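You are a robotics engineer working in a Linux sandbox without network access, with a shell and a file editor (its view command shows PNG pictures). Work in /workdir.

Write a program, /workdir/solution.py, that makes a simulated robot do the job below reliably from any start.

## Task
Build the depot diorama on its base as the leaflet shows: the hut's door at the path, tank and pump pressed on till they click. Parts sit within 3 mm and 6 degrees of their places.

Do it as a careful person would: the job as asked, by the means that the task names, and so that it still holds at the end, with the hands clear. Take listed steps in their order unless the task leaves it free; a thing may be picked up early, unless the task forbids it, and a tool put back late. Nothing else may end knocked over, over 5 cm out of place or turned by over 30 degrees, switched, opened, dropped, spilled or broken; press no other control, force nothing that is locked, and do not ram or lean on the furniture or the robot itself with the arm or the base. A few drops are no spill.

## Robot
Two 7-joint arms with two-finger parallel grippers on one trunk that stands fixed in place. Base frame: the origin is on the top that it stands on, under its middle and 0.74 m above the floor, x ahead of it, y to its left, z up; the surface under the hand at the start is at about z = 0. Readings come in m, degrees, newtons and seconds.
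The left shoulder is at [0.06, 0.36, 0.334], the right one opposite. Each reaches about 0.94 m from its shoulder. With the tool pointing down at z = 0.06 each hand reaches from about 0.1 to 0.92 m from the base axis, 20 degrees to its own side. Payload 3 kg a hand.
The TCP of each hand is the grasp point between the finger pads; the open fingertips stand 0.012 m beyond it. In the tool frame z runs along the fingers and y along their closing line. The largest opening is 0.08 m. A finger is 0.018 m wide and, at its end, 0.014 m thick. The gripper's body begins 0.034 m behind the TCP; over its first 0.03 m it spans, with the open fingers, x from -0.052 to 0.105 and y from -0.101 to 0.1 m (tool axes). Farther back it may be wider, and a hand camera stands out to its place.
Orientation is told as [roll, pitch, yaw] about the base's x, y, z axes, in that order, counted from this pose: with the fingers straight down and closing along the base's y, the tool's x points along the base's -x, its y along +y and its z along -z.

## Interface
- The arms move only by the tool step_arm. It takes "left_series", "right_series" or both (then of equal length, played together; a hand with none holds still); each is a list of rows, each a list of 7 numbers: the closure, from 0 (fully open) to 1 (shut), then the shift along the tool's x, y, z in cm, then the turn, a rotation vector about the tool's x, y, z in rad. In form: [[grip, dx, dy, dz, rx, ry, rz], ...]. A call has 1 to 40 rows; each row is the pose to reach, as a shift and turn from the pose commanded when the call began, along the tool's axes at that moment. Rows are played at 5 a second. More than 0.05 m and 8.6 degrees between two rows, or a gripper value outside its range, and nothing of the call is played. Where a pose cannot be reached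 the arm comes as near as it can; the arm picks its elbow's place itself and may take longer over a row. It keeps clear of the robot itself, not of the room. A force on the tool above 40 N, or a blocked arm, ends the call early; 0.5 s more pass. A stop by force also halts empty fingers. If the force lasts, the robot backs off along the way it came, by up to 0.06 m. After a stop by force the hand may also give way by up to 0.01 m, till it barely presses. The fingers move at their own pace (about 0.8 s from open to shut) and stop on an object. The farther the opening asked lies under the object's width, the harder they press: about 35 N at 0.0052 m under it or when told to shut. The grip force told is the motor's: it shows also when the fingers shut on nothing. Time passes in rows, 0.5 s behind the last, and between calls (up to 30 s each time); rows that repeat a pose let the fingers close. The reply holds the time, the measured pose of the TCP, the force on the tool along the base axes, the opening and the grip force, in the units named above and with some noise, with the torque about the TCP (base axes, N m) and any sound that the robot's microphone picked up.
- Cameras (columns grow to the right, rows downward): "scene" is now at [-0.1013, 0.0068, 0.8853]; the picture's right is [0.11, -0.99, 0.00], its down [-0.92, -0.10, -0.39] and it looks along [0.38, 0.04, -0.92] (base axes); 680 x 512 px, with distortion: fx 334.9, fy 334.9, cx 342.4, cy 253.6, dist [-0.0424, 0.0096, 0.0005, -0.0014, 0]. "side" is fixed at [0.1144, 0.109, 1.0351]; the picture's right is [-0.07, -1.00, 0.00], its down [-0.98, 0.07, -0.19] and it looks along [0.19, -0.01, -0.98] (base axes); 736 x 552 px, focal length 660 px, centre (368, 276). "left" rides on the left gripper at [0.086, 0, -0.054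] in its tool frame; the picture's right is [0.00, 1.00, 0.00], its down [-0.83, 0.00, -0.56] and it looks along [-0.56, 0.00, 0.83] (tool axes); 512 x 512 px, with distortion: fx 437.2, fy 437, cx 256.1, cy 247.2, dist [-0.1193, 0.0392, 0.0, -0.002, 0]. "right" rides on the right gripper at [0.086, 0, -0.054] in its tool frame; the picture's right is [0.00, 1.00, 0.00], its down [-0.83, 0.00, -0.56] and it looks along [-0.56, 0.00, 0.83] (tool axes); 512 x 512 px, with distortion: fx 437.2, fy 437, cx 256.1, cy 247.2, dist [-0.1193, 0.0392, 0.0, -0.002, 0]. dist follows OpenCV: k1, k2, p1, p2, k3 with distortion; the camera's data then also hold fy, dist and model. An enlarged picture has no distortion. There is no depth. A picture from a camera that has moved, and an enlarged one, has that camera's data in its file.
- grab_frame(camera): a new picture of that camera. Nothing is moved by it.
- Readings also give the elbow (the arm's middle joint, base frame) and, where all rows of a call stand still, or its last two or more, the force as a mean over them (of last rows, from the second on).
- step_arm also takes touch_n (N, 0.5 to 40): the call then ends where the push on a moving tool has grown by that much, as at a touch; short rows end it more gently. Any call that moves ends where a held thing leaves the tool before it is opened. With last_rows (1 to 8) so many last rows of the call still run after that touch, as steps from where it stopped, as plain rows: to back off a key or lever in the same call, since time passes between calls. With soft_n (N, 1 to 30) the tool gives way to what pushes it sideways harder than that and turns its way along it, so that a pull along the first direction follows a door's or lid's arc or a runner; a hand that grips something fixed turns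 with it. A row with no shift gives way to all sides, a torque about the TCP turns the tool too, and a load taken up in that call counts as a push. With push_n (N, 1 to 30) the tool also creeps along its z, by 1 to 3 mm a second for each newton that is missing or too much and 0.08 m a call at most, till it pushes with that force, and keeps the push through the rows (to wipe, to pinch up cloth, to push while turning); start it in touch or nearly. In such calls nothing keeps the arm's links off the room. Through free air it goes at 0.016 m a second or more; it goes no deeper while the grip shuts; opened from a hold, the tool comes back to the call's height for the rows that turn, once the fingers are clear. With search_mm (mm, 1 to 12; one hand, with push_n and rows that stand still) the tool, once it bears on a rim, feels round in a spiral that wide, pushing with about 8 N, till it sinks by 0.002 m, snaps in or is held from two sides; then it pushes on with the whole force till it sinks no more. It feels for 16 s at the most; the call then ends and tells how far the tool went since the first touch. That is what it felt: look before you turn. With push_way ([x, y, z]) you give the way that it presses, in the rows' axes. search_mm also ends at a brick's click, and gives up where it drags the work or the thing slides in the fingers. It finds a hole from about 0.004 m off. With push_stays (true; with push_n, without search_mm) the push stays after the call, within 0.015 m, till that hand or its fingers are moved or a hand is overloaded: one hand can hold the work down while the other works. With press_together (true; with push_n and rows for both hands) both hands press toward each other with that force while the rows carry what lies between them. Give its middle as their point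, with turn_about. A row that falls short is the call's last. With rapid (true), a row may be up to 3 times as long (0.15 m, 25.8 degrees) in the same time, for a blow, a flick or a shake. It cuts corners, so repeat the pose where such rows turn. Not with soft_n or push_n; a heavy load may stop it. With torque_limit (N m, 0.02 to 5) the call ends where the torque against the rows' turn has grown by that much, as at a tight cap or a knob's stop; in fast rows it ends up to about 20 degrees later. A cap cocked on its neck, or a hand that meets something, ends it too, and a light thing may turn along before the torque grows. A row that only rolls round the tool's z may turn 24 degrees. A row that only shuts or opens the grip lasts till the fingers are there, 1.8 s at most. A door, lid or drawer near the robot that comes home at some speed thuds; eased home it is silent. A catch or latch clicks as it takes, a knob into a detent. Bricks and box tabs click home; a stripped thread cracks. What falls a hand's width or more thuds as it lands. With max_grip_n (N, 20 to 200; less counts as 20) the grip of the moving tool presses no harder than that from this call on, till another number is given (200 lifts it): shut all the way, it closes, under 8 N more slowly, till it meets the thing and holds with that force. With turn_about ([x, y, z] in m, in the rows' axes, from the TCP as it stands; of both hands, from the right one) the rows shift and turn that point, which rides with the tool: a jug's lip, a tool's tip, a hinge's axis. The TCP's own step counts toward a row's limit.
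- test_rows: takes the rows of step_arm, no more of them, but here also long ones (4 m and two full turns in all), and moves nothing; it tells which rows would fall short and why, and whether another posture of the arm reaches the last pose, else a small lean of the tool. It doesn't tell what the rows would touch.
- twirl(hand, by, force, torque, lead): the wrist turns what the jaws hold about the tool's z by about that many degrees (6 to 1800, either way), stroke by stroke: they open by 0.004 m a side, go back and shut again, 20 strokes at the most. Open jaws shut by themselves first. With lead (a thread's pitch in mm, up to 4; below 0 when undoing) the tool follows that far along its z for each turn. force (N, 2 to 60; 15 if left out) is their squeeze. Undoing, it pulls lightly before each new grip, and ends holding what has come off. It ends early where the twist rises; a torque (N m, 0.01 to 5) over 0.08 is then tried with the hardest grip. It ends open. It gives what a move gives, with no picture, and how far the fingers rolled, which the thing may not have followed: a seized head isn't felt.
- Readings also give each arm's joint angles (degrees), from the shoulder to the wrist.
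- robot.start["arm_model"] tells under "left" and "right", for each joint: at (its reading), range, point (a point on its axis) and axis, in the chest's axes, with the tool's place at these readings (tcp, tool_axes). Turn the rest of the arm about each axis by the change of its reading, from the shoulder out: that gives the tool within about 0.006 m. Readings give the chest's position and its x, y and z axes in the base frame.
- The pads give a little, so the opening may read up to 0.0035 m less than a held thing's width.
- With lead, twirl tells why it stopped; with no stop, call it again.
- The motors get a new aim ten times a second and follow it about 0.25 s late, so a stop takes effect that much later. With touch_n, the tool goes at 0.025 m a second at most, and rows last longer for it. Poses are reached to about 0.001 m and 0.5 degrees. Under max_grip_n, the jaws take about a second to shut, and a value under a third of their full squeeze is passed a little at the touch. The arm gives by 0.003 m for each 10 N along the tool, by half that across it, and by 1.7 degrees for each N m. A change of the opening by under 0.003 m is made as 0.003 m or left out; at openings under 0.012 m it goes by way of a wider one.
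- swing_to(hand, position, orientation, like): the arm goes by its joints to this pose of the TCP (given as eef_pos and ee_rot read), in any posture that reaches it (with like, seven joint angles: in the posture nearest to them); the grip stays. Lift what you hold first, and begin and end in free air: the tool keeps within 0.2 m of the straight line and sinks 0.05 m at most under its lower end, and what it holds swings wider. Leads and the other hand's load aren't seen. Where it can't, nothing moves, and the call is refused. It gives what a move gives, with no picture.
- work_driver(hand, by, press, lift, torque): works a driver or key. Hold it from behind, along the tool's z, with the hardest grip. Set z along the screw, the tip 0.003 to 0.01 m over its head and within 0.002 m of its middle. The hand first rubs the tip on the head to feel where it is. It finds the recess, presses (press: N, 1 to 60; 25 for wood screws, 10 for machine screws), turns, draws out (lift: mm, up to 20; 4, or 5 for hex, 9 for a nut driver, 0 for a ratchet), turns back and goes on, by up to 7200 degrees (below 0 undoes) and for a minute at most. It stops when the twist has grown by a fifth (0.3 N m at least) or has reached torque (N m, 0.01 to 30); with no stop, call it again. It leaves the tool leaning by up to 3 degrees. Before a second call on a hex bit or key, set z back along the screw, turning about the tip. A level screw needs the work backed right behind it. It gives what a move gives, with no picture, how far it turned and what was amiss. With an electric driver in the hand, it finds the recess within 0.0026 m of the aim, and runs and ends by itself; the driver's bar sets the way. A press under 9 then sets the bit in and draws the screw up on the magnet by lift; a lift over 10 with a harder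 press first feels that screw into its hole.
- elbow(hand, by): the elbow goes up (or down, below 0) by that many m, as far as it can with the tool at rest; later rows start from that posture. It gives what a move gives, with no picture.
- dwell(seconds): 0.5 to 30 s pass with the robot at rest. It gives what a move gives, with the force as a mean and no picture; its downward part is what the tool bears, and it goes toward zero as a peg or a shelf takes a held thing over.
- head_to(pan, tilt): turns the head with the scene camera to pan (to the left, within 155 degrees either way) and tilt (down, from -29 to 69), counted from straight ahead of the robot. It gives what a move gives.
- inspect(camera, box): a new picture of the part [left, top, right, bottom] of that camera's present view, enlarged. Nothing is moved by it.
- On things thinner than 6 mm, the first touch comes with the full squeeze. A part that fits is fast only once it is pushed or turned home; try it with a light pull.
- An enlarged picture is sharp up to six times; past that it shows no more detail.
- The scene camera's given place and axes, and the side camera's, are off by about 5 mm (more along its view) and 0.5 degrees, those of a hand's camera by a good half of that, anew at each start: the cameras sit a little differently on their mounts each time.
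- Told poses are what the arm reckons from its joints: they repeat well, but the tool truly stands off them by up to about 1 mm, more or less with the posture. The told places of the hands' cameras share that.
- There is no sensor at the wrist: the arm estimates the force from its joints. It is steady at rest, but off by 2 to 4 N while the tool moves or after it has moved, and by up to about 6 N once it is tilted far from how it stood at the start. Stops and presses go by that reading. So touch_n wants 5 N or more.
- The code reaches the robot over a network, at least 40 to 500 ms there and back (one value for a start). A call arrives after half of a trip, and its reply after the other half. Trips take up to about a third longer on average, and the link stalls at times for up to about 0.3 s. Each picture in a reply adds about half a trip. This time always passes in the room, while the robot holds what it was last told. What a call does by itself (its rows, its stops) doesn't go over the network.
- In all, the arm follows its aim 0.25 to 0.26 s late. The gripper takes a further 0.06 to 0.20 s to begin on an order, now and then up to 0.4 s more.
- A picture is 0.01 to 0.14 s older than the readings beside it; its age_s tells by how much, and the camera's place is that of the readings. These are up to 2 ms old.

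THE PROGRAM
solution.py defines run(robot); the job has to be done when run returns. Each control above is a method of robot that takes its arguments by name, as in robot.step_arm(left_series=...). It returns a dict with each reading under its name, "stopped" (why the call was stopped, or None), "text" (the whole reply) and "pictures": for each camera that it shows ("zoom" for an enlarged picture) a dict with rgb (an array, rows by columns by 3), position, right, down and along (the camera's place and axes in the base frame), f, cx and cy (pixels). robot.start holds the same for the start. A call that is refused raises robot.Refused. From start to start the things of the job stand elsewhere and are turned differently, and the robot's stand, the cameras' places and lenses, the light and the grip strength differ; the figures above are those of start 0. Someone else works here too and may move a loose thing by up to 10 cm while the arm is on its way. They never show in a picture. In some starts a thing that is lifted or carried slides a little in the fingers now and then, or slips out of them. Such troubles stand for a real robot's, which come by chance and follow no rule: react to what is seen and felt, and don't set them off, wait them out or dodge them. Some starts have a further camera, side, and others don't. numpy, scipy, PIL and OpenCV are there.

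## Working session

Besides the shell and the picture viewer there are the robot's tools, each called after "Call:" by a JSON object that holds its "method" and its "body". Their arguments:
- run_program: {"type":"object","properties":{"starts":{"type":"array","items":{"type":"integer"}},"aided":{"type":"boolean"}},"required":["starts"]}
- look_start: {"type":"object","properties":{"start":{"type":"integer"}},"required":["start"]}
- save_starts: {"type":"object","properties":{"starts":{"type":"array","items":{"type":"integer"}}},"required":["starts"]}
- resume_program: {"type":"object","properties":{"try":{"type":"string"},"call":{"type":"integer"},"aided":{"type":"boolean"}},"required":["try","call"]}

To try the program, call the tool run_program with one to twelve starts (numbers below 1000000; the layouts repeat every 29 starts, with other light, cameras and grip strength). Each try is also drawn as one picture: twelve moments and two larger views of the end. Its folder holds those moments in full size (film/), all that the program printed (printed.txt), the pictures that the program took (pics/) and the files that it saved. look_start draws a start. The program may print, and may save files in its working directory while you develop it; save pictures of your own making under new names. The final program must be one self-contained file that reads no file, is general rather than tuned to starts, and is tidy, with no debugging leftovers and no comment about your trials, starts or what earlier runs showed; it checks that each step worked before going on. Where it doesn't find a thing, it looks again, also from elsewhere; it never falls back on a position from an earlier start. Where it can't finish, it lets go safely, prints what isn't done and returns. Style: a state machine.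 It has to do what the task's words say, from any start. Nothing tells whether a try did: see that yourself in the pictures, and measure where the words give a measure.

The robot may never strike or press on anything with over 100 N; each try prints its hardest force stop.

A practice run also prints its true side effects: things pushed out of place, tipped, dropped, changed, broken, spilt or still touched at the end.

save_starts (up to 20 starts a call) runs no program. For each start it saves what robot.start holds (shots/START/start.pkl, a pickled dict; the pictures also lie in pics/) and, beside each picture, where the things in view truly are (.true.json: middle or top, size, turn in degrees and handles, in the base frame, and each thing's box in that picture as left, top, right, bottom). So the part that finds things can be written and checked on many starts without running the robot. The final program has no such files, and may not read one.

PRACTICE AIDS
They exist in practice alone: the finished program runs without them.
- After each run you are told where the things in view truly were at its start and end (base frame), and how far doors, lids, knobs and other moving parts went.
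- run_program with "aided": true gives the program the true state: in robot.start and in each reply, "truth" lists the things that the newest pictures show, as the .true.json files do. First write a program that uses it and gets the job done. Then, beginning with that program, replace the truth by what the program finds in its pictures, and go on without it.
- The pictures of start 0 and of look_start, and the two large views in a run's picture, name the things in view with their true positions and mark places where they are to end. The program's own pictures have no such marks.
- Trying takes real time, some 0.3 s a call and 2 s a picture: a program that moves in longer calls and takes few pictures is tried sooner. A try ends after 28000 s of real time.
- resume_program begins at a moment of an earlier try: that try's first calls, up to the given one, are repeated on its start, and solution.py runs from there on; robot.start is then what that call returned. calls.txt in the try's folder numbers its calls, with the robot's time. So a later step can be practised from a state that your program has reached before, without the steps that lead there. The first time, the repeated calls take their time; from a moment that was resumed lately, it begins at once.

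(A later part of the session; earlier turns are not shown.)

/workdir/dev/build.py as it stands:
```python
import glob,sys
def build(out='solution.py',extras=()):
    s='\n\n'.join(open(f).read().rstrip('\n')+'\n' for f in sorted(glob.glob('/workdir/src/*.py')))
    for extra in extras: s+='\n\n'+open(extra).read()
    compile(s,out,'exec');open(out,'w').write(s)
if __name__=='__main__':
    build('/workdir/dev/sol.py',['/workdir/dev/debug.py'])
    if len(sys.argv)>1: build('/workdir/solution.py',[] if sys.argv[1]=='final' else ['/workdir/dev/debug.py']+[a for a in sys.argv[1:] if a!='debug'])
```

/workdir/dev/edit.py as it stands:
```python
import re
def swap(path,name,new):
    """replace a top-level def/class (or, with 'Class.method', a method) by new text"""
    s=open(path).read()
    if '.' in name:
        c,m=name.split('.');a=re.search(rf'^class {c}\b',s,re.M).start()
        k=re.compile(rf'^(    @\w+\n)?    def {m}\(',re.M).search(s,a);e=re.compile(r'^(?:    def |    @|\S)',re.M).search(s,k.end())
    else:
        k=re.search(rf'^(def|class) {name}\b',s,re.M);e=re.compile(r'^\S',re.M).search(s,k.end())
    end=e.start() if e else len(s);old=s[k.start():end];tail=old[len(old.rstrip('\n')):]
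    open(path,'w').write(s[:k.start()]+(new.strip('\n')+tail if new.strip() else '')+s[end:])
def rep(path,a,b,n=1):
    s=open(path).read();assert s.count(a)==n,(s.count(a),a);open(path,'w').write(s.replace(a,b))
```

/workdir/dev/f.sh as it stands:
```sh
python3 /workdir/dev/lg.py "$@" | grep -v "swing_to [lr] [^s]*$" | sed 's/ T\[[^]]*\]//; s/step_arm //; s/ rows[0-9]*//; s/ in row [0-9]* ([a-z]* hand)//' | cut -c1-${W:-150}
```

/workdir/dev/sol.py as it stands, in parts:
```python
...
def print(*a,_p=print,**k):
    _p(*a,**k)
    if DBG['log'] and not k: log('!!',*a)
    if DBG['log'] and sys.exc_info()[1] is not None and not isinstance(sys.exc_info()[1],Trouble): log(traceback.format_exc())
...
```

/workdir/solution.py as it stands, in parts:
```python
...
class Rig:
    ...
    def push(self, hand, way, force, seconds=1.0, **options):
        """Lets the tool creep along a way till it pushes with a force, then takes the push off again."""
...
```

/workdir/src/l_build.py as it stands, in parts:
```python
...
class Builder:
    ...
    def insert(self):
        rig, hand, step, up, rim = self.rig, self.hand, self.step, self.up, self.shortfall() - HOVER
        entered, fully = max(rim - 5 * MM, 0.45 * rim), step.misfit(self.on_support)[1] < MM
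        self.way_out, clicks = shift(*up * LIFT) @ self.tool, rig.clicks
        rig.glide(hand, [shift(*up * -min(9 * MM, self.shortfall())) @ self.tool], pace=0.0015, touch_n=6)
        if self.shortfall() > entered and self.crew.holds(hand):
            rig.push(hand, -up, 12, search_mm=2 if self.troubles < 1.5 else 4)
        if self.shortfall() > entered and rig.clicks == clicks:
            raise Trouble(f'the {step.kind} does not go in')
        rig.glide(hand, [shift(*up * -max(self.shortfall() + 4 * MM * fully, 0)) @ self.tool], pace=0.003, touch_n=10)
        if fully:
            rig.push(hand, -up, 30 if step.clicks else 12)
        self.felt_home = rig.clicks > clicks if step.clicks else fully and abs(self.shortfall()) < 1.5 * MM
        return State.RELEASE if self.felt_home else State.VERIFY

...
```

Call:
{"method": "run_program", "body": {"starts": [90,91,92,93,94,95,96,97,98,99,100,101]}}

```text
start 90: the program ran to its end; ended at 695 s after 447 calls; force stops 0; side effects: none; picture: runs/033_start90/film.png
truly, at the start (base frame, m): diorama base middle [0.343, 0.056, 0.034], turned -92.0 degrees; door wall middle [0.38, 0.317, 0.036], turned -89.0 degrees; window wall middle [0.484, 0.319, 0.036], turned -89.0 degrees; end wall middle [0.328, 0.316, 0.036], turned -89.0 degrees; end wall middle [0.432, 0.318, 0.036], turned -89.0 degrees; hut roof middle [0.112, 0.2, 0.024], turned 50.0 degrees; stove pipe middle [0.467, -0.37, 0.006], turned -102.0 degrees; tower trestle middle [0.188, -0.068, 0.048], turned -103.0 degrees; telegraph pole middle [0.49, -0.157, 0.078], turned -89.0 degrees; fir tree middle [0.422, -0.156, 0.071], turned -113.0 degrees; picket fence middle [0.246, -0.175, 0.033], turned -89.0 degrees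; picket fence middle [0.306, -0.174, 0.033], turned -89.0 degrees; water tank middle [0.357, -0.277, 0.029], turned -7.0 degrees; fuel pump middle [0.307, -0.264, 0.034], turned -89.0 degrees; diorama leaflet middle [0.635, -0.012, 0.133], turned -88.0 degrees; propeller middle [0.361, -0.438, 0.016], turned 1.0 degrees
truly, at the end (base frame, m): diorama base middle [0.343, 0.056, 0.034], turned -92.0 degrees; door wall middle [0.353, 0.118, 0.052], turned -92.0 degrees; window wall middle [0.421, 0.115, 0.052], turned 88.0 degrees; end wall middle [0.389, 0.166, 0.052], turned -2.0 degrees; end wall middle [0.385, 0.066, 0.052], turned -2.0 degrees; hut roof middle [0.387, 0.117, 0.097], turned 88.0 degrees; stove pipe middle [0.387, 0.117, 0.128], turned -19.0 degrees; tower trestle middle [0.398, -0.008, 0.058], turned -92.0 degrees; telegraph pole middle [0.313, 0.173, 0.08], turned -92.0 degrees; fir tree middle [0.334, -0.048, 0.073], turned 30.0 degrees; picket fence middle [0.261, 0.056, 0.035], turned -91.0 degrees; picket fence middle [0.258, -0.033, 0.035], turned 88.0 degrees; water tank middle [0.398, -0.008, 0.115], turned 88.0 degrees; fuel pump middle [0.314, 0.029, 0.05], turned -32.0 degrees
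The diorama is built.

start 91: the program ran to its end; ended at 789 s after 499 calls; force stops 0; side effects: none; picture: runs/033_start91/film.png
truly, at the start (base frame, m): diorama base middle [0.357, 0.032, 0.034], turned -92.0 degrees; door wall middle [0.343, 0.321, 0.036], turned -98.0 degrees; window wall middle [0.446, 0.307, 0.036], turned -98.0 degrees; end wall middle [0.292, 0.328, 0.036], turned -98.0 degrees; end wall middle [0.395, 0.314, 0.036], turned -98.0 degrees; hut roof middle [0.134, 0.059, 0.024], turned 97.0 degrees; stove pipe middle [0.101, -0.225, 0.006], turned -30.0 degrees; tower trestle middle [0.391, -0.364, 0.048], turned 80.0 degrees; telegraph pole middle [0.478, -0.186, 0.078], turned -94.0 degrees; fir tree middle [0.574, -0.339, 0.063], turned -179.0 degrees; picket fence middle [0.234, -0.181, 0.033], turned -94.0 degrees; picket fence middle [0.294, -0.186, 0.033], turned -94.0 degrees; water tank middle [0.408, -0.213, 0.029], turned -66.0 degrees; fuel pump middle [0.269, -0.266, 0.017], turned 122.0 degrees; diorama leaflet middle [0.638, 0.016, 0.133], turned -94.0 degrees; yard parts board middle [0.353, -0.228, 0.012], turned -94.0 degrees
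truly, at the end (base frame, m): diorama base middle [0.357, 0.032, 0.034], turned -91.0 degrees; door wall middle [0.367, 0.094, 0.052], turned 89.0 degrees; end wall middle [0.402, 0.143, 0.052], turned -1.0 degrees; end wall middle [0.399, 0.043, 0.052], turned -1.0 degrees; hut roof middle [0.401, 0.093, 0.097], turned -91.0 degrees; stove pipe middle [0.401, 0.093, 0.128], turned -15.0 degrees; tower trestle middle [0.411, -0.032, 0.058], turned 179.0 degrees; telegraph pole middle [0.326, 0.148, 0.08], turned -91.0 degrees; fir tree middle [0.348, -0.072, 0.073], turned 38.0 degrees; picket fence middle [0.275, 0.032, 0.035], turned -91.0 degrees; picket fence middle [0.273, -0.059, 0.035], turned -91.0 degrees; water tank middle [0.411, -0.032, 0.115], turned -35.0 degrees; fuel pump middle [0.328, 0.004, 0.05], turned 101.0 degrees
Could not go to the part and check that it is still there: there is no clear way for the left arm.
The diorama is built.

start 92: the program ran to its end; ended at 1090 s after 612 calls; force stops 0; side effects: none; picture: runs/033_start92/film.png
truly, at the start (base frame, m): diorama base middle [0.362, 0.365, 0.034], turned 168.0 degrees; door wall middle [0.365, 0.618, 0.036], turned -94.0 degrees; window wall middle [0.469, 0.61, 0.036], turned -94.0 degrees; end wall middle [0.313, 0.621, 0.036], turned -94.0 degrees; end wall middle [0.417, 0.614, 0.036], turned -94.0 degrees; hut roof middle [0.171, 0.594, 0.029], turned 77.0 degrees; stove pipe middle [0.563, -0.058, 0.006], turned -154.0 degrees; tower trestle middle [0.117, -0.003, 0.048], turned 81.0 degrees; telegraph pole middle [0.495, 0.14, 0.078], turned -90.0 degrees; fir tree middle [0.149, 0.083, 0.063], turned -25.0 degrees; picket fence middle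 [0.251, 0.127, 0.033], turned -90.0 degrees; picket fence middle [0.311, 0.127, 0.033], turned -90.0 degrees; water tank middle [0.37, 0.158, 0.029], turned -94.0 degrees; fuel pump middle [0.283, 0.157, 0.017], turned 55.0 degrees; diorama leaflet middle [0.648, 0.355, 0.133], turned -90.0 degrees; yard parts board middle [0.373, 0.088, 0.012], turned -90.0 degrees
truly, at the end (base frame, m): diorama base middle [0.361, 0.365, 0.034], turned 168.0 degrees; door wall middle [0.42, 0.344, 0.052], turned 168.0 degrees; window wall middle [0.406, 0.278, 0.052], turned 168.0 degrees; end wall middle [0.462, 0.301, 0.052], turned 78.0 degrees; end wall middle [0.364, 0.322, 0.052], turned -102.0 degrees; hut roof middle [0.414, 0.311, 0.097], turned -12.0 degrees; stove pipe middle [0.414, 0.311, 0.128], turned 14.0 degrees; tower trestle middle [0.289, 0.324, 0.058], turned -102.0 degrees; telegraph pole middle [0.482, 0.374, 0.08], turned 168.0 degrees; fir tree middle [0.261, 0.394, 0.073], turned 66.0 degrees; picket fence middle [0.377, 0.446, 0.035], turned -12.0 degrees; picket fence middle [0.289, 0.465, 0.035], turned -12.0 degrees; water tank middle [0.289, 0.324, 0.115], turned -136.0 degrees; fuel pump middle [0.34, 0.399, 0.05], turned -166.0 degrees
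Could not grip it and lift it: the pump did not come up.
Could not ease it in and push it home: the tree does not go in.
Could not grip it and lift it: the fingers did not close on the pole.
The diorama is built.

start 93: the program ran to its end; ended at 1177 s after 610 calls; force stops 0; side effects: none; picture: runs/033_start93/film.png
truly, at the start (base frame, m): diorama base middle [0.365, 0.435, 0.034], turned -96.0 degrees; door wall middle [0.426, 0.68, 0.036], turned -94.0 degrees; window wall middle [0.53, 0.672, 0.036], turned -94.0 degrees; end wall middle [0.374, 0.684, 0.036], turned -94.0 degrees; end wall middle [0.478, 0.676, 0.036], turned -94.0 degrees; hut roof middle [0.162, 0.657, 0.024], turned 175.0 degrees; stove pipe middle [0.096, 0.171, 0.006], turned 81.0 degrees; tower trestle middle [0.33, 0.019, 0.048], turned -35.0 degrees; telegraph pole middle [0.496, 0.201, 0.078], turned -95.0 degrees; fir tree middle [0.447, 0.003, 0.063], turned -7.0 degrees; picket fence middle [0.252, 0.207, 0.033], turned -95.0 degrees; picket fence middle [0.312, 0.202, 0.033], turned -95.0 degrees; water tank middle [0.442, 0.188, 0.029], turned 71.0 degrees; fuel pump middle [0.28, 0.164, 0.017], turned -90.0 degrees; hut parts board middle [0.404, 0.682, 0.011], turned -94.0 degrees; diorama leaflet middle [0.667, 0.394, 0.133], turned -94.0 degrees
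truly, at the end (base frame, m): diorama base middle [0.365, 0.435, 0.034], turned -96.0 degrees; door wall middle [0.379, 0.496, 0.052], turned -96.0 degrees; window wall middle [0.447, 0.489, 0.052], turned -96.0 degrees; end wall middle [0.419, 0.542, 0.052], turned 174.0 degrees; end wall middle [0.408, 0.443, 0.052], turned 174.0 degrees; hut roof middle [0.413, 0.492, 0.097], turned 84.0 degrees; stove pipe middle [0.414, 0.492, 0.128], turned -64.0 degrees; tower trestle middle [0.414, 0.368, 0.058], turned 174.0 degrees; telegraph pole middle [0.343, 0.554, 0.08], turned 84.0 degrees; fir tree middle [0.348, 0.332, 0.073], turned 15.0 degrees; picket fence middle [0.283, 0.441, 0.035], turned -96.0 degrees; picket fence middle [0.274, 0.353, 0.035], turned -96.0 degrees; water tank middle [0.414, 0.368, 0.115], turned -116.0 degrees; fuel pump middle [0.334, 0.41, 0.05], turned 25.0 degrees
Could not go to the part and check that it is still there: the door wall is gone from its place.
Could not see that it is in before letting go: the fence is not in its seat.
The diorama is built.

start 94: the program ran to its end; ended at 846 s after 519 calls; force stops 1, the hardest at 42 N; side effects: none; picture: runs/033_start94/film.png
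truly, at the start (base frame, m): diorama base middle [0.329, 0.083, 0.034], turned -176.0 degrees; door wall middle [0.313, 0.328, 0.036], turned -89.0 degrees; window wall middle [0.417, 0.331, 0.036], turned -89.0 degrees; end wall middle [0.261, 0.327, 0.036], turned -89.0 degrees; end wall middle [0.365, 0.33, 0.036], turned -89.0 degrees; hut roof middle [0.186, 0.386, 0.032], turned -88.0 degrees; stove pipe middle [0.48, -0.325, 0.006], turned 158.0 degrees; tower trestle middle [0.588, -0.311, 0.048], turned -10.0 degrees; telegraph pole middle [0.511, -0.117, 0.078], turned -84.0 degrees; fir tree middle [0.123, -0.039, 0.063], turned -152.0 degrees; picket fence middle [0.27, -0.155, 0.033], turned -84.0 degrees; picket fence middle [0.329, -0.149, 0.033], turned -84.0 degrees; water tank middle [0.443, -0.218, 0.029], turned 5.0 degrees; fuel pump middle [0.358, -0.212, 0.017], turned -72.0 degrees; diorama leaflet middle [0.62, 0.165, 0.133], turned -82.0 degrees; yard parts board middle [0.395, -0.181, 0.012], turned -84.0 degrees
truly, at the end (base frame, m): diorama base middle [0.329, 0.083, 0.034], turned -176.0 degrees; door wall middle [0.392, 0.08, 0.052], turned -176.0 degrees; window wall middle [0.397, 0.012, 0.052], turned -176.0 degrees; end wall middle [0.444, 0.05, 0.052], turned -86.0 degrees; end wall middle [0.344, 0.042, 0.052], turned -86.0 degrees; hut roof middle [0.394, 0.047, 0.097], turned 4.0 degrees; stove pipe middle [0.394, 0.046, 0.128], turned -71.0 degrees; tower trestle middle [0.271, 0.023, 0.058], turned -176.0 degrees; telegraph pole middle [0.442, 0.126, 0.08], turned 4.0 degrees; fir tree middle [0.225, 0.082, 0.073], turned -124.0 degrees; picket fence middle [0.321, 0.165, 0.035], turned 4.0 degrees; picket fence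 middle [0.231, 0.159, 0.035], turned -176.0 degrees; water tank middle [0.271, 0.023, 0.115], turned -85.0 degrees; fuel pump middle [0.299, 0.109, 0.05], turned 113.0 degrees
Could not line it up with its seat: the window wall may have slid in the fingers.
Could not line it up with its seat: the door wall may have slid in the fingers.
The diorama is built.

start 95: the program ran to its end; ended at 843 s after 446 calls; force stops 0; side effects: none; picture: runs/033_start95/film.png
truly, at the start (base frame, m): diorama base middle [0.38, 0.065, 0.034], turned -92.0 degrees; door wall middle [0.345, 0.318, 0.036], turned -89.0 degrees; window wall middle [0.449, 0.32, 0.036], turned -89.0 degrees; end wall middle [0.293, 0.317, 0.036], turned -89.0 degrees; end wall middle [0.397, 0.319, 0.036], turned -89.0 degrees; hut roof middle [0.096, 0.217, 0.024], turned 48.0 degrees; stove pipe middle [0.536, -0.264, 0.006], turned 162.0 degrees; tower trestle middle [0.588, -0.208, 0.048], turned -90.0 degrees; telegraph pole middle [0.412, -0.162, 0.078], turned -85.0 degrees; fir tree middle [0.327, -0.17, 0.071], turned -88.0 degrees; picket fence middle [0.17, -0.195, 0.033], turned -85.0 degrees; picket fence middle [0.23, -0.191, 0.033], turned -85.0 degrees; water tank middle [0.319, -0.261, 0.029], turned -100.0 degrees; fuel pump middle [0.237, -0.28, 0.034], turned -85.0 degrees; diorama leaflet middle [0.637, 0.062, 0.133], turned -88.0 degrees; nose case middle [0.46, -0.506, 0.024], turned -90.0 degrees
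truly, at the end (base frame, m): diorama base middle [0.38, 0.065, 0.034], turned -92.0 degrees; door wall middle [0.389, 0.127, 0.052], turned -92.0 degrees; window wall middle [0.457, 0.125, 0.052], turned -92.0 degrees; end wall middle [0.425, 0.176, 0.052], turned -2.0 degrees; end wall middle [0.422, 0.076, 0.052], turned -2.0 degrees; hut roof middle [0.424, 0.126, 0.097], turned 88.0 degrees; stove pipe middle [0.424, 0.127, 0.128], turned -141.0 degrees; tower trestle middle [0.434, 0.002, 0.058], turned 88.0 degrees; telegraph pole middle [0.349, 0.182, 0.08], turned 88.0 degrees; fir tree middle [0.371, -0.038, 0.073], turned 133.0 degrees; picket fence middle [0.298, 0.066, 0.035], turned 88.0 degrees; picket fence middle [0.296, -0.024, 0.035], turned -92.0 degrees; water tank middle [0.434, 0.002, 0.115], turned -87.0 degrees; fuel pump middle [0.351, 0.038, 0.05], turned 100.0 degrees
The diorama is built.

start 96: the program ran to its end; ended at 787 s after 495 calls; force stops 0; side effects: none; picture: runs/033_start96/film.png
truly, at the start (base frame, m): diorama base middle [0.398, 0.073, 0.034], turned -92.0 degrees; door wall middle [0.359, 0.324, 0.036], turned -88.0 degrees; window wall middle [0.463, 0.327, 0.036], turned -88.0 degrees; end wall middle [0.307, 0.323, 0.036], turned -88.0 degrees; end wall middle [0.411, 0.326, 0.036], turned -88.0 degrees; hut roof middle [0.235, 0.39, 0.032], turned 176.0 degrees; stove pipe middle [0.239, 0.054, 0.006], turned -64.0 degrees; tower trestle middle [0.063, -0.107, 0.048], turned -125.0 degrees; telegraph pole middle [0.492, -0.161, 0.078], turned -85.0 degrees; fir tree middle [0.638, -0.172, 0.063], turned -17.0 degrees; picket fence middle [0.251, -0.198, 0.033], turned -85.0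 degrees; picket fence middle [0.311, -0.192, 0.033], turned -85.0 degrees; water tank middle [0.421, -0.297, 0.029], turned 36.0 degrees; fuel pump middle [0.334, -0.266, 0.017], turned -5.0 degrees; diorama leaflet middle [0.641, 0.112, 0.133], turned -88.0 degrees; yard parts board middle [0.376, -0.224, 0.012], turned -85.0 degrees
truly, at the end (base frame, m): diorama base middle [0.398, 0.073, 0.034], turned -92.0 degrees; door wall middle [0.408, 0.135, 0.052], turned -92.0 degrees; window wall middle [0.476, 0.133, 0.052], turned 88.0 degrees; end wall middle [0.444, 0.184, 0.052], turned 178.0 degrees; end wall middle [0.44, 0.084, 0.052], turned -2.0 degrees; hut roof middle [0.442, 0.134, 0.097], turned 89.0 degrees; stove pipe middle [0.442, 0.134, 0.128], turned -15.0 degrees; tower trestle middle [0.452, 0.009, 0.058], turned 178.0 degrees; telegraph pole middle [0.367, 0.19, 0.08], turned 88.0 degrees; fir tree middle [0.389, -0.031, 0.073], turned 139.0 degrees; picket fence middle [0.316, 0.074, 0.035], turned -92.0 degrees; picket fence middle [0.313, -0.017, 0.035], turned -92.0 degrees; water tank middle [0.452, 0.009, 0.115], turned -9.0 degrees; fuel pump middle [0.369, 0.046, 0.05], turned -101.0 degrees
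Could not line it up with its seat: the end wall may have slid in the fingers.
Could not go to the part and check that it is still there: the tank has been moved.
Could not go to the part and check that it is still there: the tank has been moved.
Could not go to the part and check that it is still there: there is no clear way for the left arm.
The diorama is built.

start 97: the program ran to its end; ended at 929 s after 539 calls; force stops 0; side effects: none; picture: runs/033_start97/film.png
truly, at the start (base frame, m): diorama base middle [0.307, 0.139, 0.034], turned -176.0 degrees; door wall middle [0.319, 0.405, 0.036], turned -85.0 degrees; window wall middle [0.422, 0.414, 0.036], turned -85.0 degrees; end wall middle [0.267, 0.401, 0.036], turned -85.0 degrees; end wall middle [0.371, 0.409, 0.036], turned -85.0 degrees; hut roof middle [0.205, 0.374, 0.032], turned 87.0 degrees; stove pipe middle [0.573, -0.156, 0.006], turned -58.0 degrees; tower trestle middle [0.122, -0.178, 0.048], turned -118.0 degrees; telegraph pole middle [0.469, -0.058, 0.078], turned -89.0 degrees; fir tree middle [0.421, -0.251, 0.063], turned -84.0 degrees; picket fence middle [0.225, -0.075, 0.033], turned -89.0 degrees; picket fence middle [0.285, -0.075, 0.033], turned -89.0 degrees; water tank middle [0.397, -0.124, 0.029], turned 162.0 degrees; fuel pump middle [0.152, -0.112, 0.009], turned 9.0 degrees; diorama leaflet middle [0.615, 0.139, 0.133], turned -87.0 degrees; yard parts board middle [0.348, -0.112, 0.012], turned -89.0 degrees
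truly, at the end (base frame, m): diorama base middle [0.307, 0.139, 0.034], turned -175.0 degrees; door wall middle [0.37, 0.136, 0.052], turned 5.0 degrees; window wall middle [0.375, 0.068, 0.052], turned -175.0 degrees; end wall middle [0.422, 0.106, 0.052], turned 95.0 degrees; end wall middle [0.323, 0.099, 0.052], turned -86.0 degrees; hut roof middle [0.373, 0.103, 0.097], turned -175.0 degrees; stove pipe middle [0.373, 0.103, 0.128], turned 79.0 degrees; tower trestle middle [0.25, 0.079, 0.058], turned 94.0 degrees; telegraph pole middle [0.42, 0.182, 0.08], turned 4.0 degrees; fir tree middle [0.203, 0.137, 0.073], turned -32.0 degrees; picket fence middle [0.299, 0.221, 0.035], turned 4.0 degrees; picket fence middle [0.209, 0.214, 0.035], turned -176.0 degrees; water tank middle [0.25, 0.079, 0.115], turned -35.0 degrees; fuel pump middle [0.277, 0.165, 0.05], turned 68.0 degrees
Could not line it up with its seat: the right hand was stopped on its way.
The diorama is built.

start 98: the program ran to its end; ended at 991 s after 567 calls; force stops 0; side effects: none; picture: runs/033_start98/film.png
truly, at the start (base frame, m): diorama base middle [0.27, 0.298, 0.034], turned -92.0 degrees; door wall middle [0.298, 0.592, 0.036], turned -88.0 degrees; window wall middle [0.402, 0.596, 0.036], turned -88.0 degrees; end wall middle [0.246, 0.59, 0.036], turned -88.0 degrees; end wall middle [0.35, 0.594, 0.036], turned -88.0 degrees; stove pipe middle [0.195, -0.133, 0.006], turned -169.0 degrees; tower trestle middle [0.108, 0.088, 0.048], turned 99.0 degrees; telegraph pole middle [0.447, 0.107, 0.078], turned -85.0 degrees; fir tree middle [0.458, -0.017, 0.071], turned 19.0 degrees; picket fence middle [0.205, 0.072, 0.033], turned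 -85.0 degrees; picket fence middle [0.265, 0.077, 0.033], turned -85.0 degrees; water tank middle [0.325, -0.027, 0.029], turned 179.0 degrees; fuel pump middle [0.225, -0.039, 0.017], turned 108.0 degrees; diorama leaflet middle [0.567, 0.377, 0.133], turned -85.0 degrees; hut parts board middle [0.276, 0.591, 0.011], turned -88.0 degrees; yard parts board middle [0.33, 0.045, 0.012], turned -85.0 degrees
truly, at the end (base frame, m): diorama base middle [0.294, 0.316, 0.034], turned -73.0 degrees; door wall middle [0.283, 0.378, 0.052], turned -73.0 degrees; window wall middle [0.348, 0.398, 0.052], turned 107.0 degrees; end wall middle [0.301, 0.436, 0.052], turned -163.0 degrees; end wall middle [0.33, 0.34, 0.052], turned -163.0 degrees; hut roof middle [0.316, 0.389, 0.097], turned -73.0 degrees; stove pipe middle [0.316, 0.389, 0.128], turned 118.0 degrees; tower trestle middle [0.366, 0.274, 0.058], turned 107.0 degrees; telegraph pole middle [0.227, 0.417, 0.08], turned 107.0 degrees; fir tree middle [0.319, 0.215, 0.073], turned -53.0 degrees; picket fence middle [0.216, 0.291, 0.035], turned -72.0 degrees; picket fence middle [0.243, 0.204, 0.035], turned -73.0 degrees; water tank middle [0.366, 0.274, 0.115], turned -76.0 degrees; fuel pump middle [0.276, 0.281, 0.05], turned 3.0 degrees
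The diorama is built.

start 99: the program ran to its end; ended at 1075 s after 576 calls; force stops 1, the hardest at 45 N; side effects: none; picture: runs/033_start99/film.png
truly, at the start (base frame, m): diorama base middle [0.229, 0.581, 0.034], turned -162.0 degrees; door wall middle [0.324, 0.836, 0.036], turned -87.0 degrees; window wall middle [0.428, 0.842, 0.036], turned -87.0 degrees; end wall middle [0.272, 0.833, 0.036], turned -87.0 degrees; end wall middle [0.376, 0.839, 0.036], turned -87.0 degrees; hut roof middle [0.111, 0.87, 0.028], turned 61.0 degrees; stove pipe middle [0.239, 0.134, 0.006], turned -76.0 degrees; tower trestle middle [0.471, 0.174, 0.048], turned -60.0 degrees; telegraph pole middle [0.467, 0.363, 0.078], turned -86.0 degrees; fir tree middle [0.434, 0.266, 0.071], turned -86.0 degrees; picket fence middle [0.224, 0.332, 0.033], turned -86.0 degrees; picket fence middle [0.284, 0.336, 0.033], turned -86.0 degrees; water tank middle [0.346, 0.275, 0.029], turned 74.0 degrees; fuel pump middle [0.115, 0.243, 0.009], turned 128.0 degrees; nose case middle [0.462, 0.007, 0.024], turned -86.0 degrees; engine cylinder middle [0.384, 0.0, 0.024], turned -86.0 degrees
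truly, at the end (base frame, m): diorama base middle [0.23, 0.581, 0.034], turned -162.0 degrees; door wall middle [0.291, 0.592, 0.052], turned -162.0 degrees; window wall middle [0.312, 0.528, 0.052], turned -162.0 degrees; end wall middle [0.349, 0.576, 0.052], turned -72.0 degrees; end wall middle [0.254, 0.545, 0.052], turned -72.0 degrees; hut roof middle [0.302, 0.56, 0.097], turned 18.0 degrees; stove pipe middle [0.303, 0.56, 0.128], turned -86.0 degrees; tower trestle middle [0.188, 0.508, 0.058], turned -162.0 degrees; telegraph pole middle [0.329, 0.649, 0.08], turned -162.0 degrees; fir tree middle [0.129, 0.554, 0.073], turned 41.0 degrees; picket fence middle [0.203, 0.658, 0.035], turned 18.0 degrees; picket fence middle [0.116, 0.63, 0.035], turned 18.0 degrees; water tank middle [0.188, 0.508, 0.115], turned -122.0 degrees; fuel pump middle [0.194, 0.599, 0.05], turned -118.0 degrees
Could not go to the part and check that it is still there: there is no room at the pump.
Could not go to the part and check that it is still there: there is no room at the pump.
The diorama is built.

start 100: the program ran to its end; ended at 930 s after 505 calls; force stops 0; side effects: none; picture: runs/033_start100/film.png
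truly, at the start (base frame, m): diorama base middle [0.298, 0.296, 0.034], turned -89.0 degrees; door wall middle [0.273, 0.576, 0.036], turned -82.0 degrees; window wall middle [0.376, 0.59, 0.036], turned -82.0 degrees; end wall middle [0.222, 0.569, 0.036], turned -82.0 degrees; end wall middle [0.325, 0.583, 0.036], turned -82.0 degrees; hut roof middle [0.13, 0.515, 0.032], turned -70.0 degrees; stove pipe middle [0.086, 0.225, 0.006], turned 128.0 degrees; tower trestle middle [0.044, 0.119, 0.048], turned 54.0 degrees; telegraph pole middle [0.447, 0.105, 0.078], turned -84.0 degrees; fir tree middle [0.552, 0.056, 0.063], turned 136.0 degrees; picket fence middle [0.206, 0.067, 0.033], turned -84.0 degrees; picket fence middle [0.266, 0.073, 0.033], turned -84.0 degrees; water tank middle [0.338, -0.022, 0.029], turned 161.0 degrees; fuel pump middle [0.275, -0.017, 0.034], turned -84.0 degrees; diorama leaflet middle [0.573, 0.358, 0.133], turned -84.0 degrees; hut parts board middle [0.251, 0.573, 0.011], turned -82.0 degrees
truly, at the end (base frame, m): diorama base middle [0.298, 0.296, 0.034], turned -89.0 degrees; door wall middle [0.305, 0.358, 0.052], turned -89.0 degrees; window wall middle [0.373, 0.36, 0.052], turned -89.0 degrees; end wall middle [0.338, 0.409, 0.052], turned -179.0 degrees; end wall middle [0.34, 0.309, 0.052], turned -179.0 degrees; hut roof middle [0.339, 0.36, 0.097], turned 91.0 degrees; stove pipe middle [0.339, 0.36, 0.128], turned 23.0 degrees; tower trestle middle [0.356, 0.236, 0.058], turned -89.0 degrees; telegraph pole middle [0.262, 0.412, 0.08], turned 91.0 degrees; fir tree middle [0.295, 0.193, 0.073], turned 118.0 degrees; picket fence middle [0.217, 0.293, 0.035], turned 91.0 degrees; picket fence middle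 [0.218, 0.203, 0.035], turned -89.0 degrees; water tank middle [0.356, 0.236, 0.115], turned 152.0 degrees; fuel pump middle [0.271, 0.268, 0.05], turned -139.0 degrees
Could not go to the part and check that it is still there: the tank has been moved.
The diorama is built.

start 101: the program ran to its end; ended at 971 s after 537 calls; force stops 0; side effects: none; picture: runs/033_start101/film.png
truly, at the start (base frame, m): diorama base middle [0.375, 0.165, 0.034], turned -83.0 degrees; door wall middle [0.358, 0.416, 0.036], turned -86.0 degrees; window wall middle [0.461, 0.423, 0.036], turned -86.0 degrees; end wall middle [0.306, 0.413, 0.036], turned -86.0 degrees; end wall middle [0.409, 0.42, 0.036], turned -86.0 degrees; hut roof middle [0.16, 0.146, 0.024], turned -20.0 degrees; stove pipe middle [0.179, -0.239, 0.006], turned -172.0 degrees; tower trestle middle [0.145, 0.03, 0.048], turned -159.0 degrees; telegraph pole middle [0.428, -0.065, 0.078], turned -87.0 degrees; fir tree middle [0.616, -0.118, 0.063], turned -44.0 degrees; picket fence middle [0.185, -0.09, 0.033], turned -87.0 degrees; picket fence middle [0.244, -0.087, 0.033], turned -87.0 degrees; water tank middle [0.37, -0.171, 0.029], turned -114.0 degrees; fuel pump middle [0.267, -0.19, 0.017], turned -130.0 degrees; diorama leaflet middle [0.618, 0.168, 0.133], turned -86.0 degrees; hut parts board middle [0.336, 0.415, 0.011], turned -86.0 degrees
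truly, at the end (base frame, m): diorama base middle [0.375, 0.166, 0.034], turned -83.0 degrees; door wall middle [0.375, 0.228, 0.052], turned -83.0 degrees; window wall middle [0.443, 0.237, 0.052], turned 97.0 degrees; end wall middle [0.403, 0.282, 0.052], turned 7.0 degrees; end wall middle [0.415, 0.183, 0.052], turned -173.0 degrees; hut roof middle [0.409, 0.232, 0.097], turned 97.0 degrees; stove pipe middle [0.409, 0.232, 0.128], turned -135.0 degrees; tower trestle middle [0.438, 0.111, 0.058], turned -173.0 degrees; telegraph pole middle [0.327, 0.276, 0.08], turned -83.0 degrees; fir tree middle [0.382, 0.062, 0.073], turned 173.0 degrees; picket fence middle [0.294, 0.154, 0.035], turned -83.0 degrees; picket fence middle [0.305, 0.064, 0.035], turned -83.0 degrees; water tank middle [0.438, 0.111, 0.115], turned -80.0 degrees; fuel pump middle [0.351, 0.134, 0.05], turned -36.0 degrees
Could not see that it is in before letting go: the pipe is not in its seat.
The diorama is built.
```

```bash
cd /workdir; grep -l "hardest press" runs/033_*/log.txt; grep -H "passed its limit" runs/033*/log.txt | sed 's/ T\[[^]]*\]//; s/(the readings.*stop)//; s/log.txt: *//; s/runs\///' | cut -c1-200; for s in 91 92 93 94 96 97 99 101; do echo "== $s"; python3 dev/lg.py 033_start$s | grep '!\|NUDGE\|PRESS' | grep -v FINISH | sed 's/ T\[[^]]*\]//g' | cut -c1-330; done; ls runs/033_start91 runs/033_start91/film; ls runs/033_start91/pics | tail -4
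```

```text
033_start94/343 step_arm {'push_n': 30} l [272.12  18.38 118.43] F[-3.6  0.6  2.8] o45.5 rows5 stopped in row 3 (left hand): the force on the tool passed its limit at 42 N  {'stops so far': '1, the ha
033_start99/259 step_arm {'push_n': 12} l [187.57 507.91  89.34] F[-1.4 -0.1  4.4] o45.4 rows5 stopped in row 3 (left hand): the force on the tool passed its limit at 45 N  {'stops so far': '1, the ha
== 91
[153] t=690 LOCATE: l2.3/15/15 R[155] R[155] R[155] R[155] R[155] ![155]there is no clear way for the left arm. l2.4/0/0 sf-0.4  [0.1 -0.1 0.1] 
== 92
[106] t=537 LOCATE: r15.0/17/38 ![109]the pump did not come up. r8.4/16/38 W[117][0.1 -0.1 -0.7] OFFER[120] l3.9/75/30 W[126][1.6 -0.2 -0.9] sf-0.4  [0.1 -1.2 1.4] 
[134] t=685 LOCATE: r2.3/14/15 W[140][0.3 -1.3 0.4] S ![144]the tree does not go in. sf15.6 W[148][-3.6 -0.4 3.2] sf4.9 VERIFY[153] W[153][-0.5 -0.2 7.]  [0.2 0.7 0.2] unfelt
[157] t=816 LOCATE: l0.2/0/0 ![160]the fingers did not close on the pole. l0.4/7/8 W[168][8.4 0.8 0.9] sf-0.4  [0.3 0.2 0.3] 
== 93
[40] t=234 LOCATE: l0.8/8/8 ![42]the door wall is gone from its place. l0.9/8/8 sf0.5  [0.1 0.3 0.4] 
[170] t=951 LOCATE: r3.1/15/15 sf1.8 VERIFY[178] ![178]the fence is not in its seat. W[178][-1.1 -0.4 -3.7] W[182][1. 0.4 1.] sf0.2 VERIFY[187] W[187][-0.4 -0.4 -0.5]  [0.2 -0.1 0.3] unfelt
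== 94
[4] t=51 LOCATE: r0.5/1/0 ![10]the window wall may have slid in the fingers. W[14][0.3 0.6 -0.6] sf0.5  [0.1 0. 0.3] 
[44] t=222 LOCATE: r0.6/4/0 ![50]the door wall may have slid in the fingers. W[54][-0.1 0.6 0.6] sf0.3  [0.3 0.2 0.3] 
== 96
[29] t=140 LOCATE: r0.3/0/0 ![35]the end wall may have slid in the fingers. W[39][-0.3 -0.2 0.1] sf-0.2  [0.4 -0.3 0.6] 
[94] t=403 LOCATE: l0.5/10/1 ![96]the tank has been moved. l0.3/0/1 ![100]the tank has been moved. l0.7/7/7 sf0.1  [0.5 0.2 0.2] 
[155] t=661 LOCATE: l2.3/15/15 R[157] R[157] R[157] R[157] R[157] ![157]there is no clear way for the left arm. l2.3/0/0 W[163][-17.6 -0.8 14.4] sf-0.2  [0.1 0.6 0.3] 
== 97
[15] t=97 LOCATE: r2.3/9/7 W[21][2.9 -0.7 20.9] ![24]the right hand was stopped on its way. r0.1/0/0 sf0.8  [0. 0.2 0.5] 
== 99
[101] t=554 LOCATE: r4.3/26/26 W[107][-0. 0.1 0.1] REST[110] r6.2/0/45 OFFER[117] l9.3/76/45 ![119]there is no room at the pump. W[123][1.2 -0.1 -0.5] OFFER[126] l2.7/30/30 ![128]there is no room at the pump. W[132][0. 0. -0.] OFFER[135] l3.0/39/38 W[141][0.7 0. -0.3] S sf-5.7  [0.1 -2.1 0.3] 
== 101
[62] t=308 LOCATE: l5.8/19/30 OFFER[68] r4.4/92/53 W[74][-4.5 -3.1 -2.] S sf8.6 VERIFY[79] ![79]the pipe is not in its seat. W[79][6.1 0.2 1.7] W[83][1. 0.1 1.] sf-1.6 VERIFY[88] W[88][0.2 -0.3 0.1]  [0.6 0.4 0.2] unfelt
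runs/033_start91:
calls.txt
film
film.png
log.txt
pics
printed.txt
solution.py
state

runs/033_start91/film:
00_0s.png
01_42s.png
02_66s.png
03_104s.png
04_148s.png
05_184s.png
06_258s.png
07_320s.png
08_448s.png
09_623s.png
10_693s.png
11_789s.png
545_left.json
545_left.png
548_left.json
548_left.png
```

```bash
cd /workdir; W=200 dev/f.sh 033_start94 0-300 | grep -B14 -A22 "^ 343 " | grep -v "fit#.*fit_held" | sed "s/{'stops.*//" ; W=260 dev/f.sh 033_start91 155 | head -24; W=170 dev/f.sh 033_start97 18-28 | grep -v "fit#.*fitted" | cut -c1-140 | grep -v "fit_held.*q=0\.[0-5]"; python3 - <<'E'
import cv2,glob,os
fs=sorted(glob.glob('/workdir/runs/033_start91/pics/*.png'))[-2:]
f=cv2.imread('/workdir/runs/033_start91/film.png');print(f.shape)
if os.path.exists('/tmp/o.png'): os.remove('/tmp/o.png')
cv2.imwrite('/tmp/o.png',f[int(f.shape[0]*.5):])
E
```

```text
 fit#7 follow base q=0.87 n=287 d=[0.53 0.15 0.37] [-0.02 0.11 0.06]
 fit#8 follow trestle q=0.72 n=408 d=[-0.54 -0.06 -0.53] [0. -0.03 -0.01]
 338 {'touch_n': 9} l [269.62 21.78 131.94] F[-1.8 0.4 -0.5] o45.7 
 339 {'touch_n': 9} l [270.62 23.39 131.53] F[-2.4 0.3 0.4] o45.7 
 340 {'touch_n': 9} l [269.42 22.18 132.94] F[-1.8 0.2 0.3] o45.7 
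[115] INSERT tank call=340 t=559 cpu=93
 341 {'touch_n': 6} l [269.82 22.58 123.74] F[-1.9 -0.6 0.2] o45.7 
 342 {'touch_n': 10} l [269.62 22.48 119.13] F[-3.7 -2.1 -1.3] o45.7 stopped: touch {'heard': 'snap'}
 343 {'push_n': 30} l [272.12 18.38 118.43] F[-3.6 0.6 2.8] o45.5 stopped: the force on the tool passed its limit at 42 N (the readings are from after the stop) 
 shortfall -0.1
[116] RELEASE tank call=343 t=564 cpu=93
 344 l [272.02 18.48 118.44] F[-2.4 -0.2 -1.2] o58.7 
 345 l [270.02 17.38 178.44] F[-0.5 -1.4 -0.9] o58.7 
 on seat [1.91 -4. -0.1]mm [0.03 -1.2 179.82]deg [4.7 -0.1 0.8] True
[117] CHECK tank call=345 t=568 cpu=93
 fit#0 follow base q=0.78 n=227 d=[-0.28 -0.03 -0.52] [0.06 -0.11 0.04]
 fit#1 follow trestle q=0.67 n=168 d=[0.41 0.24 -0.13] [-0.04 0.03 -0.33]
 fit#2 seated tank q=0.70 n=441 d=[0.23 0.26 -0.76] [-0.15 1.19 -0.04]
 fit#3 seated tank q=0.70 n=441 d=[0.09 0.25 -0.93] [-0.17 1.23 -0.07]
 on seat [-0.2 0.22 -0.75]mm [1.88 0.09 179.96]deg [0.3 -0.8 1.2] True
[118] CHOOSE tank call=346 t=568 cpu=93
[119] LOCATE call=346 t=568 cpu=93
[120] PLAN pump call=346 t=568 cpu=93
 move seat right cost 4.5 lean 53/38 w19.0 open31 grip [-4.34 0. 33.36] rpy[-180. 37.5 -180.]
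[121] REACH pump call=346 t=568 cpu=94
 347 r [331.22 -458.67 547.65] F[0.1 1.8 -0.3] o31.1 
 348 swing_to l [418.29 183.82 355.85] F[-3.4 -1.6 0.1] o58.7 dq0 
 349 swing_to l [331.1 458.87 547.84] F[-1.4 0.5 -1.6] o58.7 dq1 
 350 swing_to r [400.65 -345.28 374.1] F[-1.9 0.4 0.1] o31.1 dq0 
 351 swing_to r [377.15 -263.2 217.72] F[-5.5 2.7 0.5] o31.1 dq1 
 352 swing_to r [376.84 -263.2 58.32] F[-4.4 1.1 1.] o31.1 dq1 
[155] REACH fence call=426 t=690 cpu=96
 427 l [331.89 458.5 547.75] F[1.5 0.5 -1.] o17.8 
 REFUSED swing_to swing_to was refused: it found no way there; nothing moved [52. 36. 25. 104. -22. 60. -6.] [46.2, 19.8, 30.4, 114.1, -16.2, 64.1, -9.3]
 REFUSED swing_to swing_to was refused: it found no way there; nothing moved [52. 36. 25. 104. -22. 60. -6.] [46.2, 19.8, 30.4, 114.1, -16.2, 64.1, -9.3]
 REFUSED swing_to swing_to was refused: it found no way there; nothing moved [52. 36. 25. 104. -22. 60. -6.] [46.2, 19.8, 30.4, 114.1, -16.2, 64.1, -9.3]
 REFUSED swing_to swing_to was refused: it found no way there; nothing moved [52. 36. 25. 104. -22. 60. -6.] [46.2, 19.8, 30.4, 114.1, -16.2, 64.1, -9.3]
 REFUSED swing_to swing_to was refused: it found no way there; nothing moved [52. 36. 25. 104. -22. 60. -6.] [48.4, 27.8, 28.5, 109.2, -19.9, 62.0, -7.0]
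!! Could not go to the part and check that it is still there: there is no clear way for the left arm.
[18] GRASP end wall call=55 t=112 cpu=42
 56 {'touch_n': 12} r [273.08 393.58 95.1] F[-1.2 -0.6 2.3] o17.3 
 57 {'touch_n': 7} r [267.58 398.18 52.8] F[-0.8 0.4 2.2] o17.3 
 58 r [267.78 398.18 52.8] F[-1.5 0.4 2.1] o5.1 
 59 {'touch_n': 25} r [267.38 398.28 88.2] F[-1.9 -1.5 -0.1] o4.2 
[19] CARRY end wall call=60 t=120 cpu=42
 move seat right cost 0.2 lean 9/7 w6.1 open17 grip [0.03 0.31 44.46] rpy[179.75 7.37 179.85]
[20] EYE end wall call=64 t=126 cpu=42
 fit#0 fit_held end wall q=0.60 n=168 d=[-0.16 -0.11 -0.39] [0.09 0.48 -0.04]
 fit#1 fit_held end wall q=0.60 n=175 d=[0.04 -0.2 -2.5] [-3.21 -0.27 -0.]
 fit#2 fit_held end wall q=0.67 n=195 d=[0.02 -0.53 -0.55] [-7.97 -0.64 0.05]
[21] WITNESS end wall call=65 t=126 cpu=43
 71 inspect {'camera': 'left', 'box': [213, 200, 300, 287]} {'5.87 times; it has an f, cx and cy of its own': ''}
 fit#0 side_views fingers q=0.00 n=0 d=[0. 0. 0.] [0. 0. 0.]
 76 inspect {'camera': 'left', 'box': [170, 153, 338, 322]} {'3.00 times; it has an f, cx and cy of its own': ''}
 fit#1 side_views fingers q=0.67 n=219 d=[-1.09 -1.06 -0.24] [-0.04 -0.12 -0.01]
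 fit#10 fit_held end wall q=0.75 n=625 d=[0.6 -1.19 -9.08] [-1.57 -0.47 -0.3]
 fit#11 fit_held end wall q=0.75 n=624 d=[-0.02 0. -0.14] [0.49 0.02 0.]
 witness [2.04 -0.41 21.05]mm [0.41 1.11 0.26]deg foot [2.9 -0.7 20.9]
[22] CARRY end wall call=76 t=142 cpu=44
 79 {'touch_n': 12} r [422.65 102.95 171.75] F[-2. 0.2 -0.5] o3.8 
 move seat right cost 0.3 lean 9/8 w6.4 open17 grip [-0.87 0.63 65.98] rpy[179.86 8.36 -179.78]
[23] EYE end wall call=80 t=151 cpu=44
 fit#0 fit_held end wall q=0.81 n=354 d=[-0.54 0.13 0.01] [0.19 0.26 0.19]
 fit#1 fit_held end wall q=0.82 n=226 d=[-0.02 0.59 -0.71] [-0.17 -0.1 -0.09]
 fit#2 fit_held end wall q=0.81 n=210 d=[0.05 -0.24 5.23] [-0.18 -0.08 -0.07]
 fit#3 fit_held end wall q=0.83 n=261 d=[0.33 -5.29 -1.58] [-0.19 -0.02 0.05]
 fit#4 fit_held end wall q=0.83 n=262 d=[-0.5 6.47 0.16] [-0.17 -0.01 0.04]
 fit#5 fit_held end wall q=0.82 n=228 d=[0.36 -4.92 0.77] [-8.14 -0.67 -0.03]
 fit#6 fit_held end wall q=0.82 n=227 d=[-0.39 5.6 1.] [7.79 0.49 -0.07]
 fit#7 follow base q=0.85 n=321 d=[-0.21 1.03 -1.55] [-0.05 -0.18 -0.03]
[24] AIM end wall call=81 t=151 cpu=45
 82 {'touch_n': 9} r [422.23 104.64 141.37] F[-0.6 -0.3 1.7] o0.0 
 83 {'touch_n': 9} r [422.23 104.64 141.47] F[-0.6 -0.3 1.7] o0.0 stopped: the held thing left the tool 
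!! Could not line it up with its seat: the right hand was stopped on its way.
[25] RECOVER end wall call=83 t=154 cpu=45
 84 {'touch_n': 25} r [421.33 102.64 168.27] F[-2.4 -0.3 -0.7] o0.0 
[26] LOCATE end wall call=84 t=156 cpu=45
[27] PLAN end wall call=86 t=158 cpu=47
 move seat right cost 0.1 lean 0/0 w5.4 open17 grip [0. -0. 45.] rpy[180. 0. 180.]
[28] REACH end wall call=86 t=158 cpu=47
 87 r [481.01 4.09 263.43] F[0.1 0.2 -0.4] o17.0 
(1000, 1280, 3)
```

View /tmp/o.png

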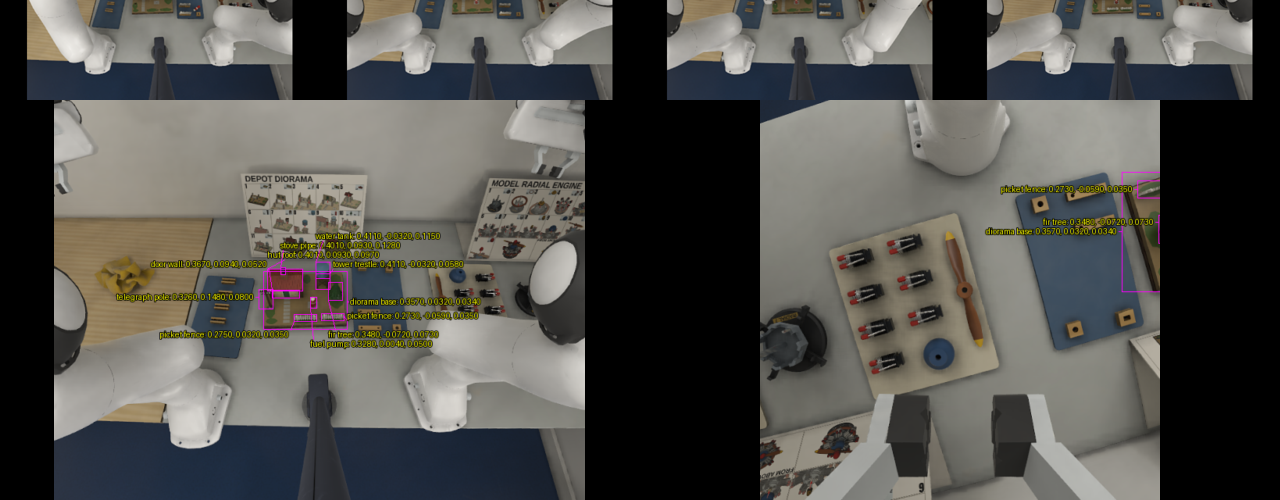

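```bash
cd /workdir; python3 dev/lg.py 033_start91 | sed 's/ T\[[^]]*\]//g' | head -7 | cut -c1-160; grep -n "^\[.*\(CHECK\|EYE\) \(door wall\|roof\)" runs/033_start91/log.txt
cat > dev/tmp0.py <<'E'
from edit import *
rep('/workdir/src/l_build.py',"rig.push(hand, -up, 30 if step.clicks else 12)","rig.push(hand, -up, 30 if step.clicks and rig.clicks == clicks else 12)")
E
cd dev; python3 tmp0.py; python3 build.py final; python3 lint.py; cd ..; head -40 solution.py; grep -n -i "trial\|earlier\|\brun\b\|debug\|\bstarts\?\b.*#\|#.*\bstarts\?\b\|open(\|pickle\|truth\|TODO" solution.py; grep -n "print(" solution.py
```

```text
[4] t=34 LOCATE: l0.2/1/0 S sf0.8  [0.1 -0. 0.4] 
[15] t=101 LOCATE: r0.6/0/0 sf-0.3  [0.2 -0.5 0.5] 
[26] t=147 LOCATE: r0.5/0/0 sf0.7  [0.1 0.2 0.2] 
[37] t=189 LOCATE: r0.5/0/0 W[43][-0.4 0.5 16.] S sf0.3  [0.2 0.1 0.2] 
[51] t=251 LOCATE: r0.8/0/0 W[57][-1.9 0.5 1.5] sf-0.0  [0.5 1. 0.2] 
[65] t=303 LOCATE: l4.2/18/67 W[71][-0. 0. 0.2] sf-1.9 VERIFY[76] W[76][0.4 0.1 0.2]  [0.4 0.1 0.5] unfelt
391:[42] EYE door wall call=122 t=215 cpu=36
416:[45] EYE door wall call=131 t=229 cpu=38
448:[49] CHECK door wall call=146 t=251 cpu=39
480:[56] EYE roof call=162 t=276 cpu=41
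503:[59] EYE roof call=170 t=288 cpu=42
536:[63] CHECK roof call=181 t=303 cpu=43
unused globals ['_']
unused attrs ['gravity']
long lines 0 of 3087
"""Builds the depot diorama in the order of its leaflet.

The kit is found in the head and hand cameras by matching solid models of its
parts. Each part is picked, measured in the hand, aimed at its seat by sight
and eased home by touch. A state machine (class Builder) runs the steps and
checks each of them.
"""
import collections
import contextlib
import copy
import enum
import itertools

import cv2
import numpy as np
from scipy.sparse.csgraph import dijkstra
from scipy.spatial import ConvexHull, cKDTree
from scipy.spatial.distance import cdist
from scipy.spatial.transform import Rotation

MM = 0.001
HANDS = ('left', 'right')
X, Y, Z = np.eye(3)
DICE = np.random.default_rng(0)
inverse = np.linalg.inv


# ---------------------------------------------------------------- geometry

def unit(v):
    v = np.asarray(v, float)
    return v / (np.linalg.norm(v, axis=-1, keepdims=True) + 1e-12)


def frame(rot=None, at=(0, 0, 0)):
    """A pose, as a 4 by 4 matrix."""
    pose = np.eye(4)
    if rot is not None:
        pose[:3, :3] = rot
    pose[:3, 3] = at
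566:        run = ends[:, 1] - ends[:, 0]
568:        length = np.minimum(np.linalg.norm(run, axis=1), 3000)
574:        points, across = points[keep], unit(run[edge[keep]]) @ [[0, 1], [-1, 0]]
2583:                    fresh = all(np.linalg.norm(place - earlier) > 0.04 for earlier in studied)
2676:    def run(self):
3086:def run(robot):
3087:    Builder(robot).run()
2685:            print(f'Could not {self.state.value}: {trouble}.')
3081:                print(f'Could not clear the {hand} hand away: {trouble}.')
3083:        print(f'Not done: {", ".join(left)}.' if left else 'The diorama is built.')
```

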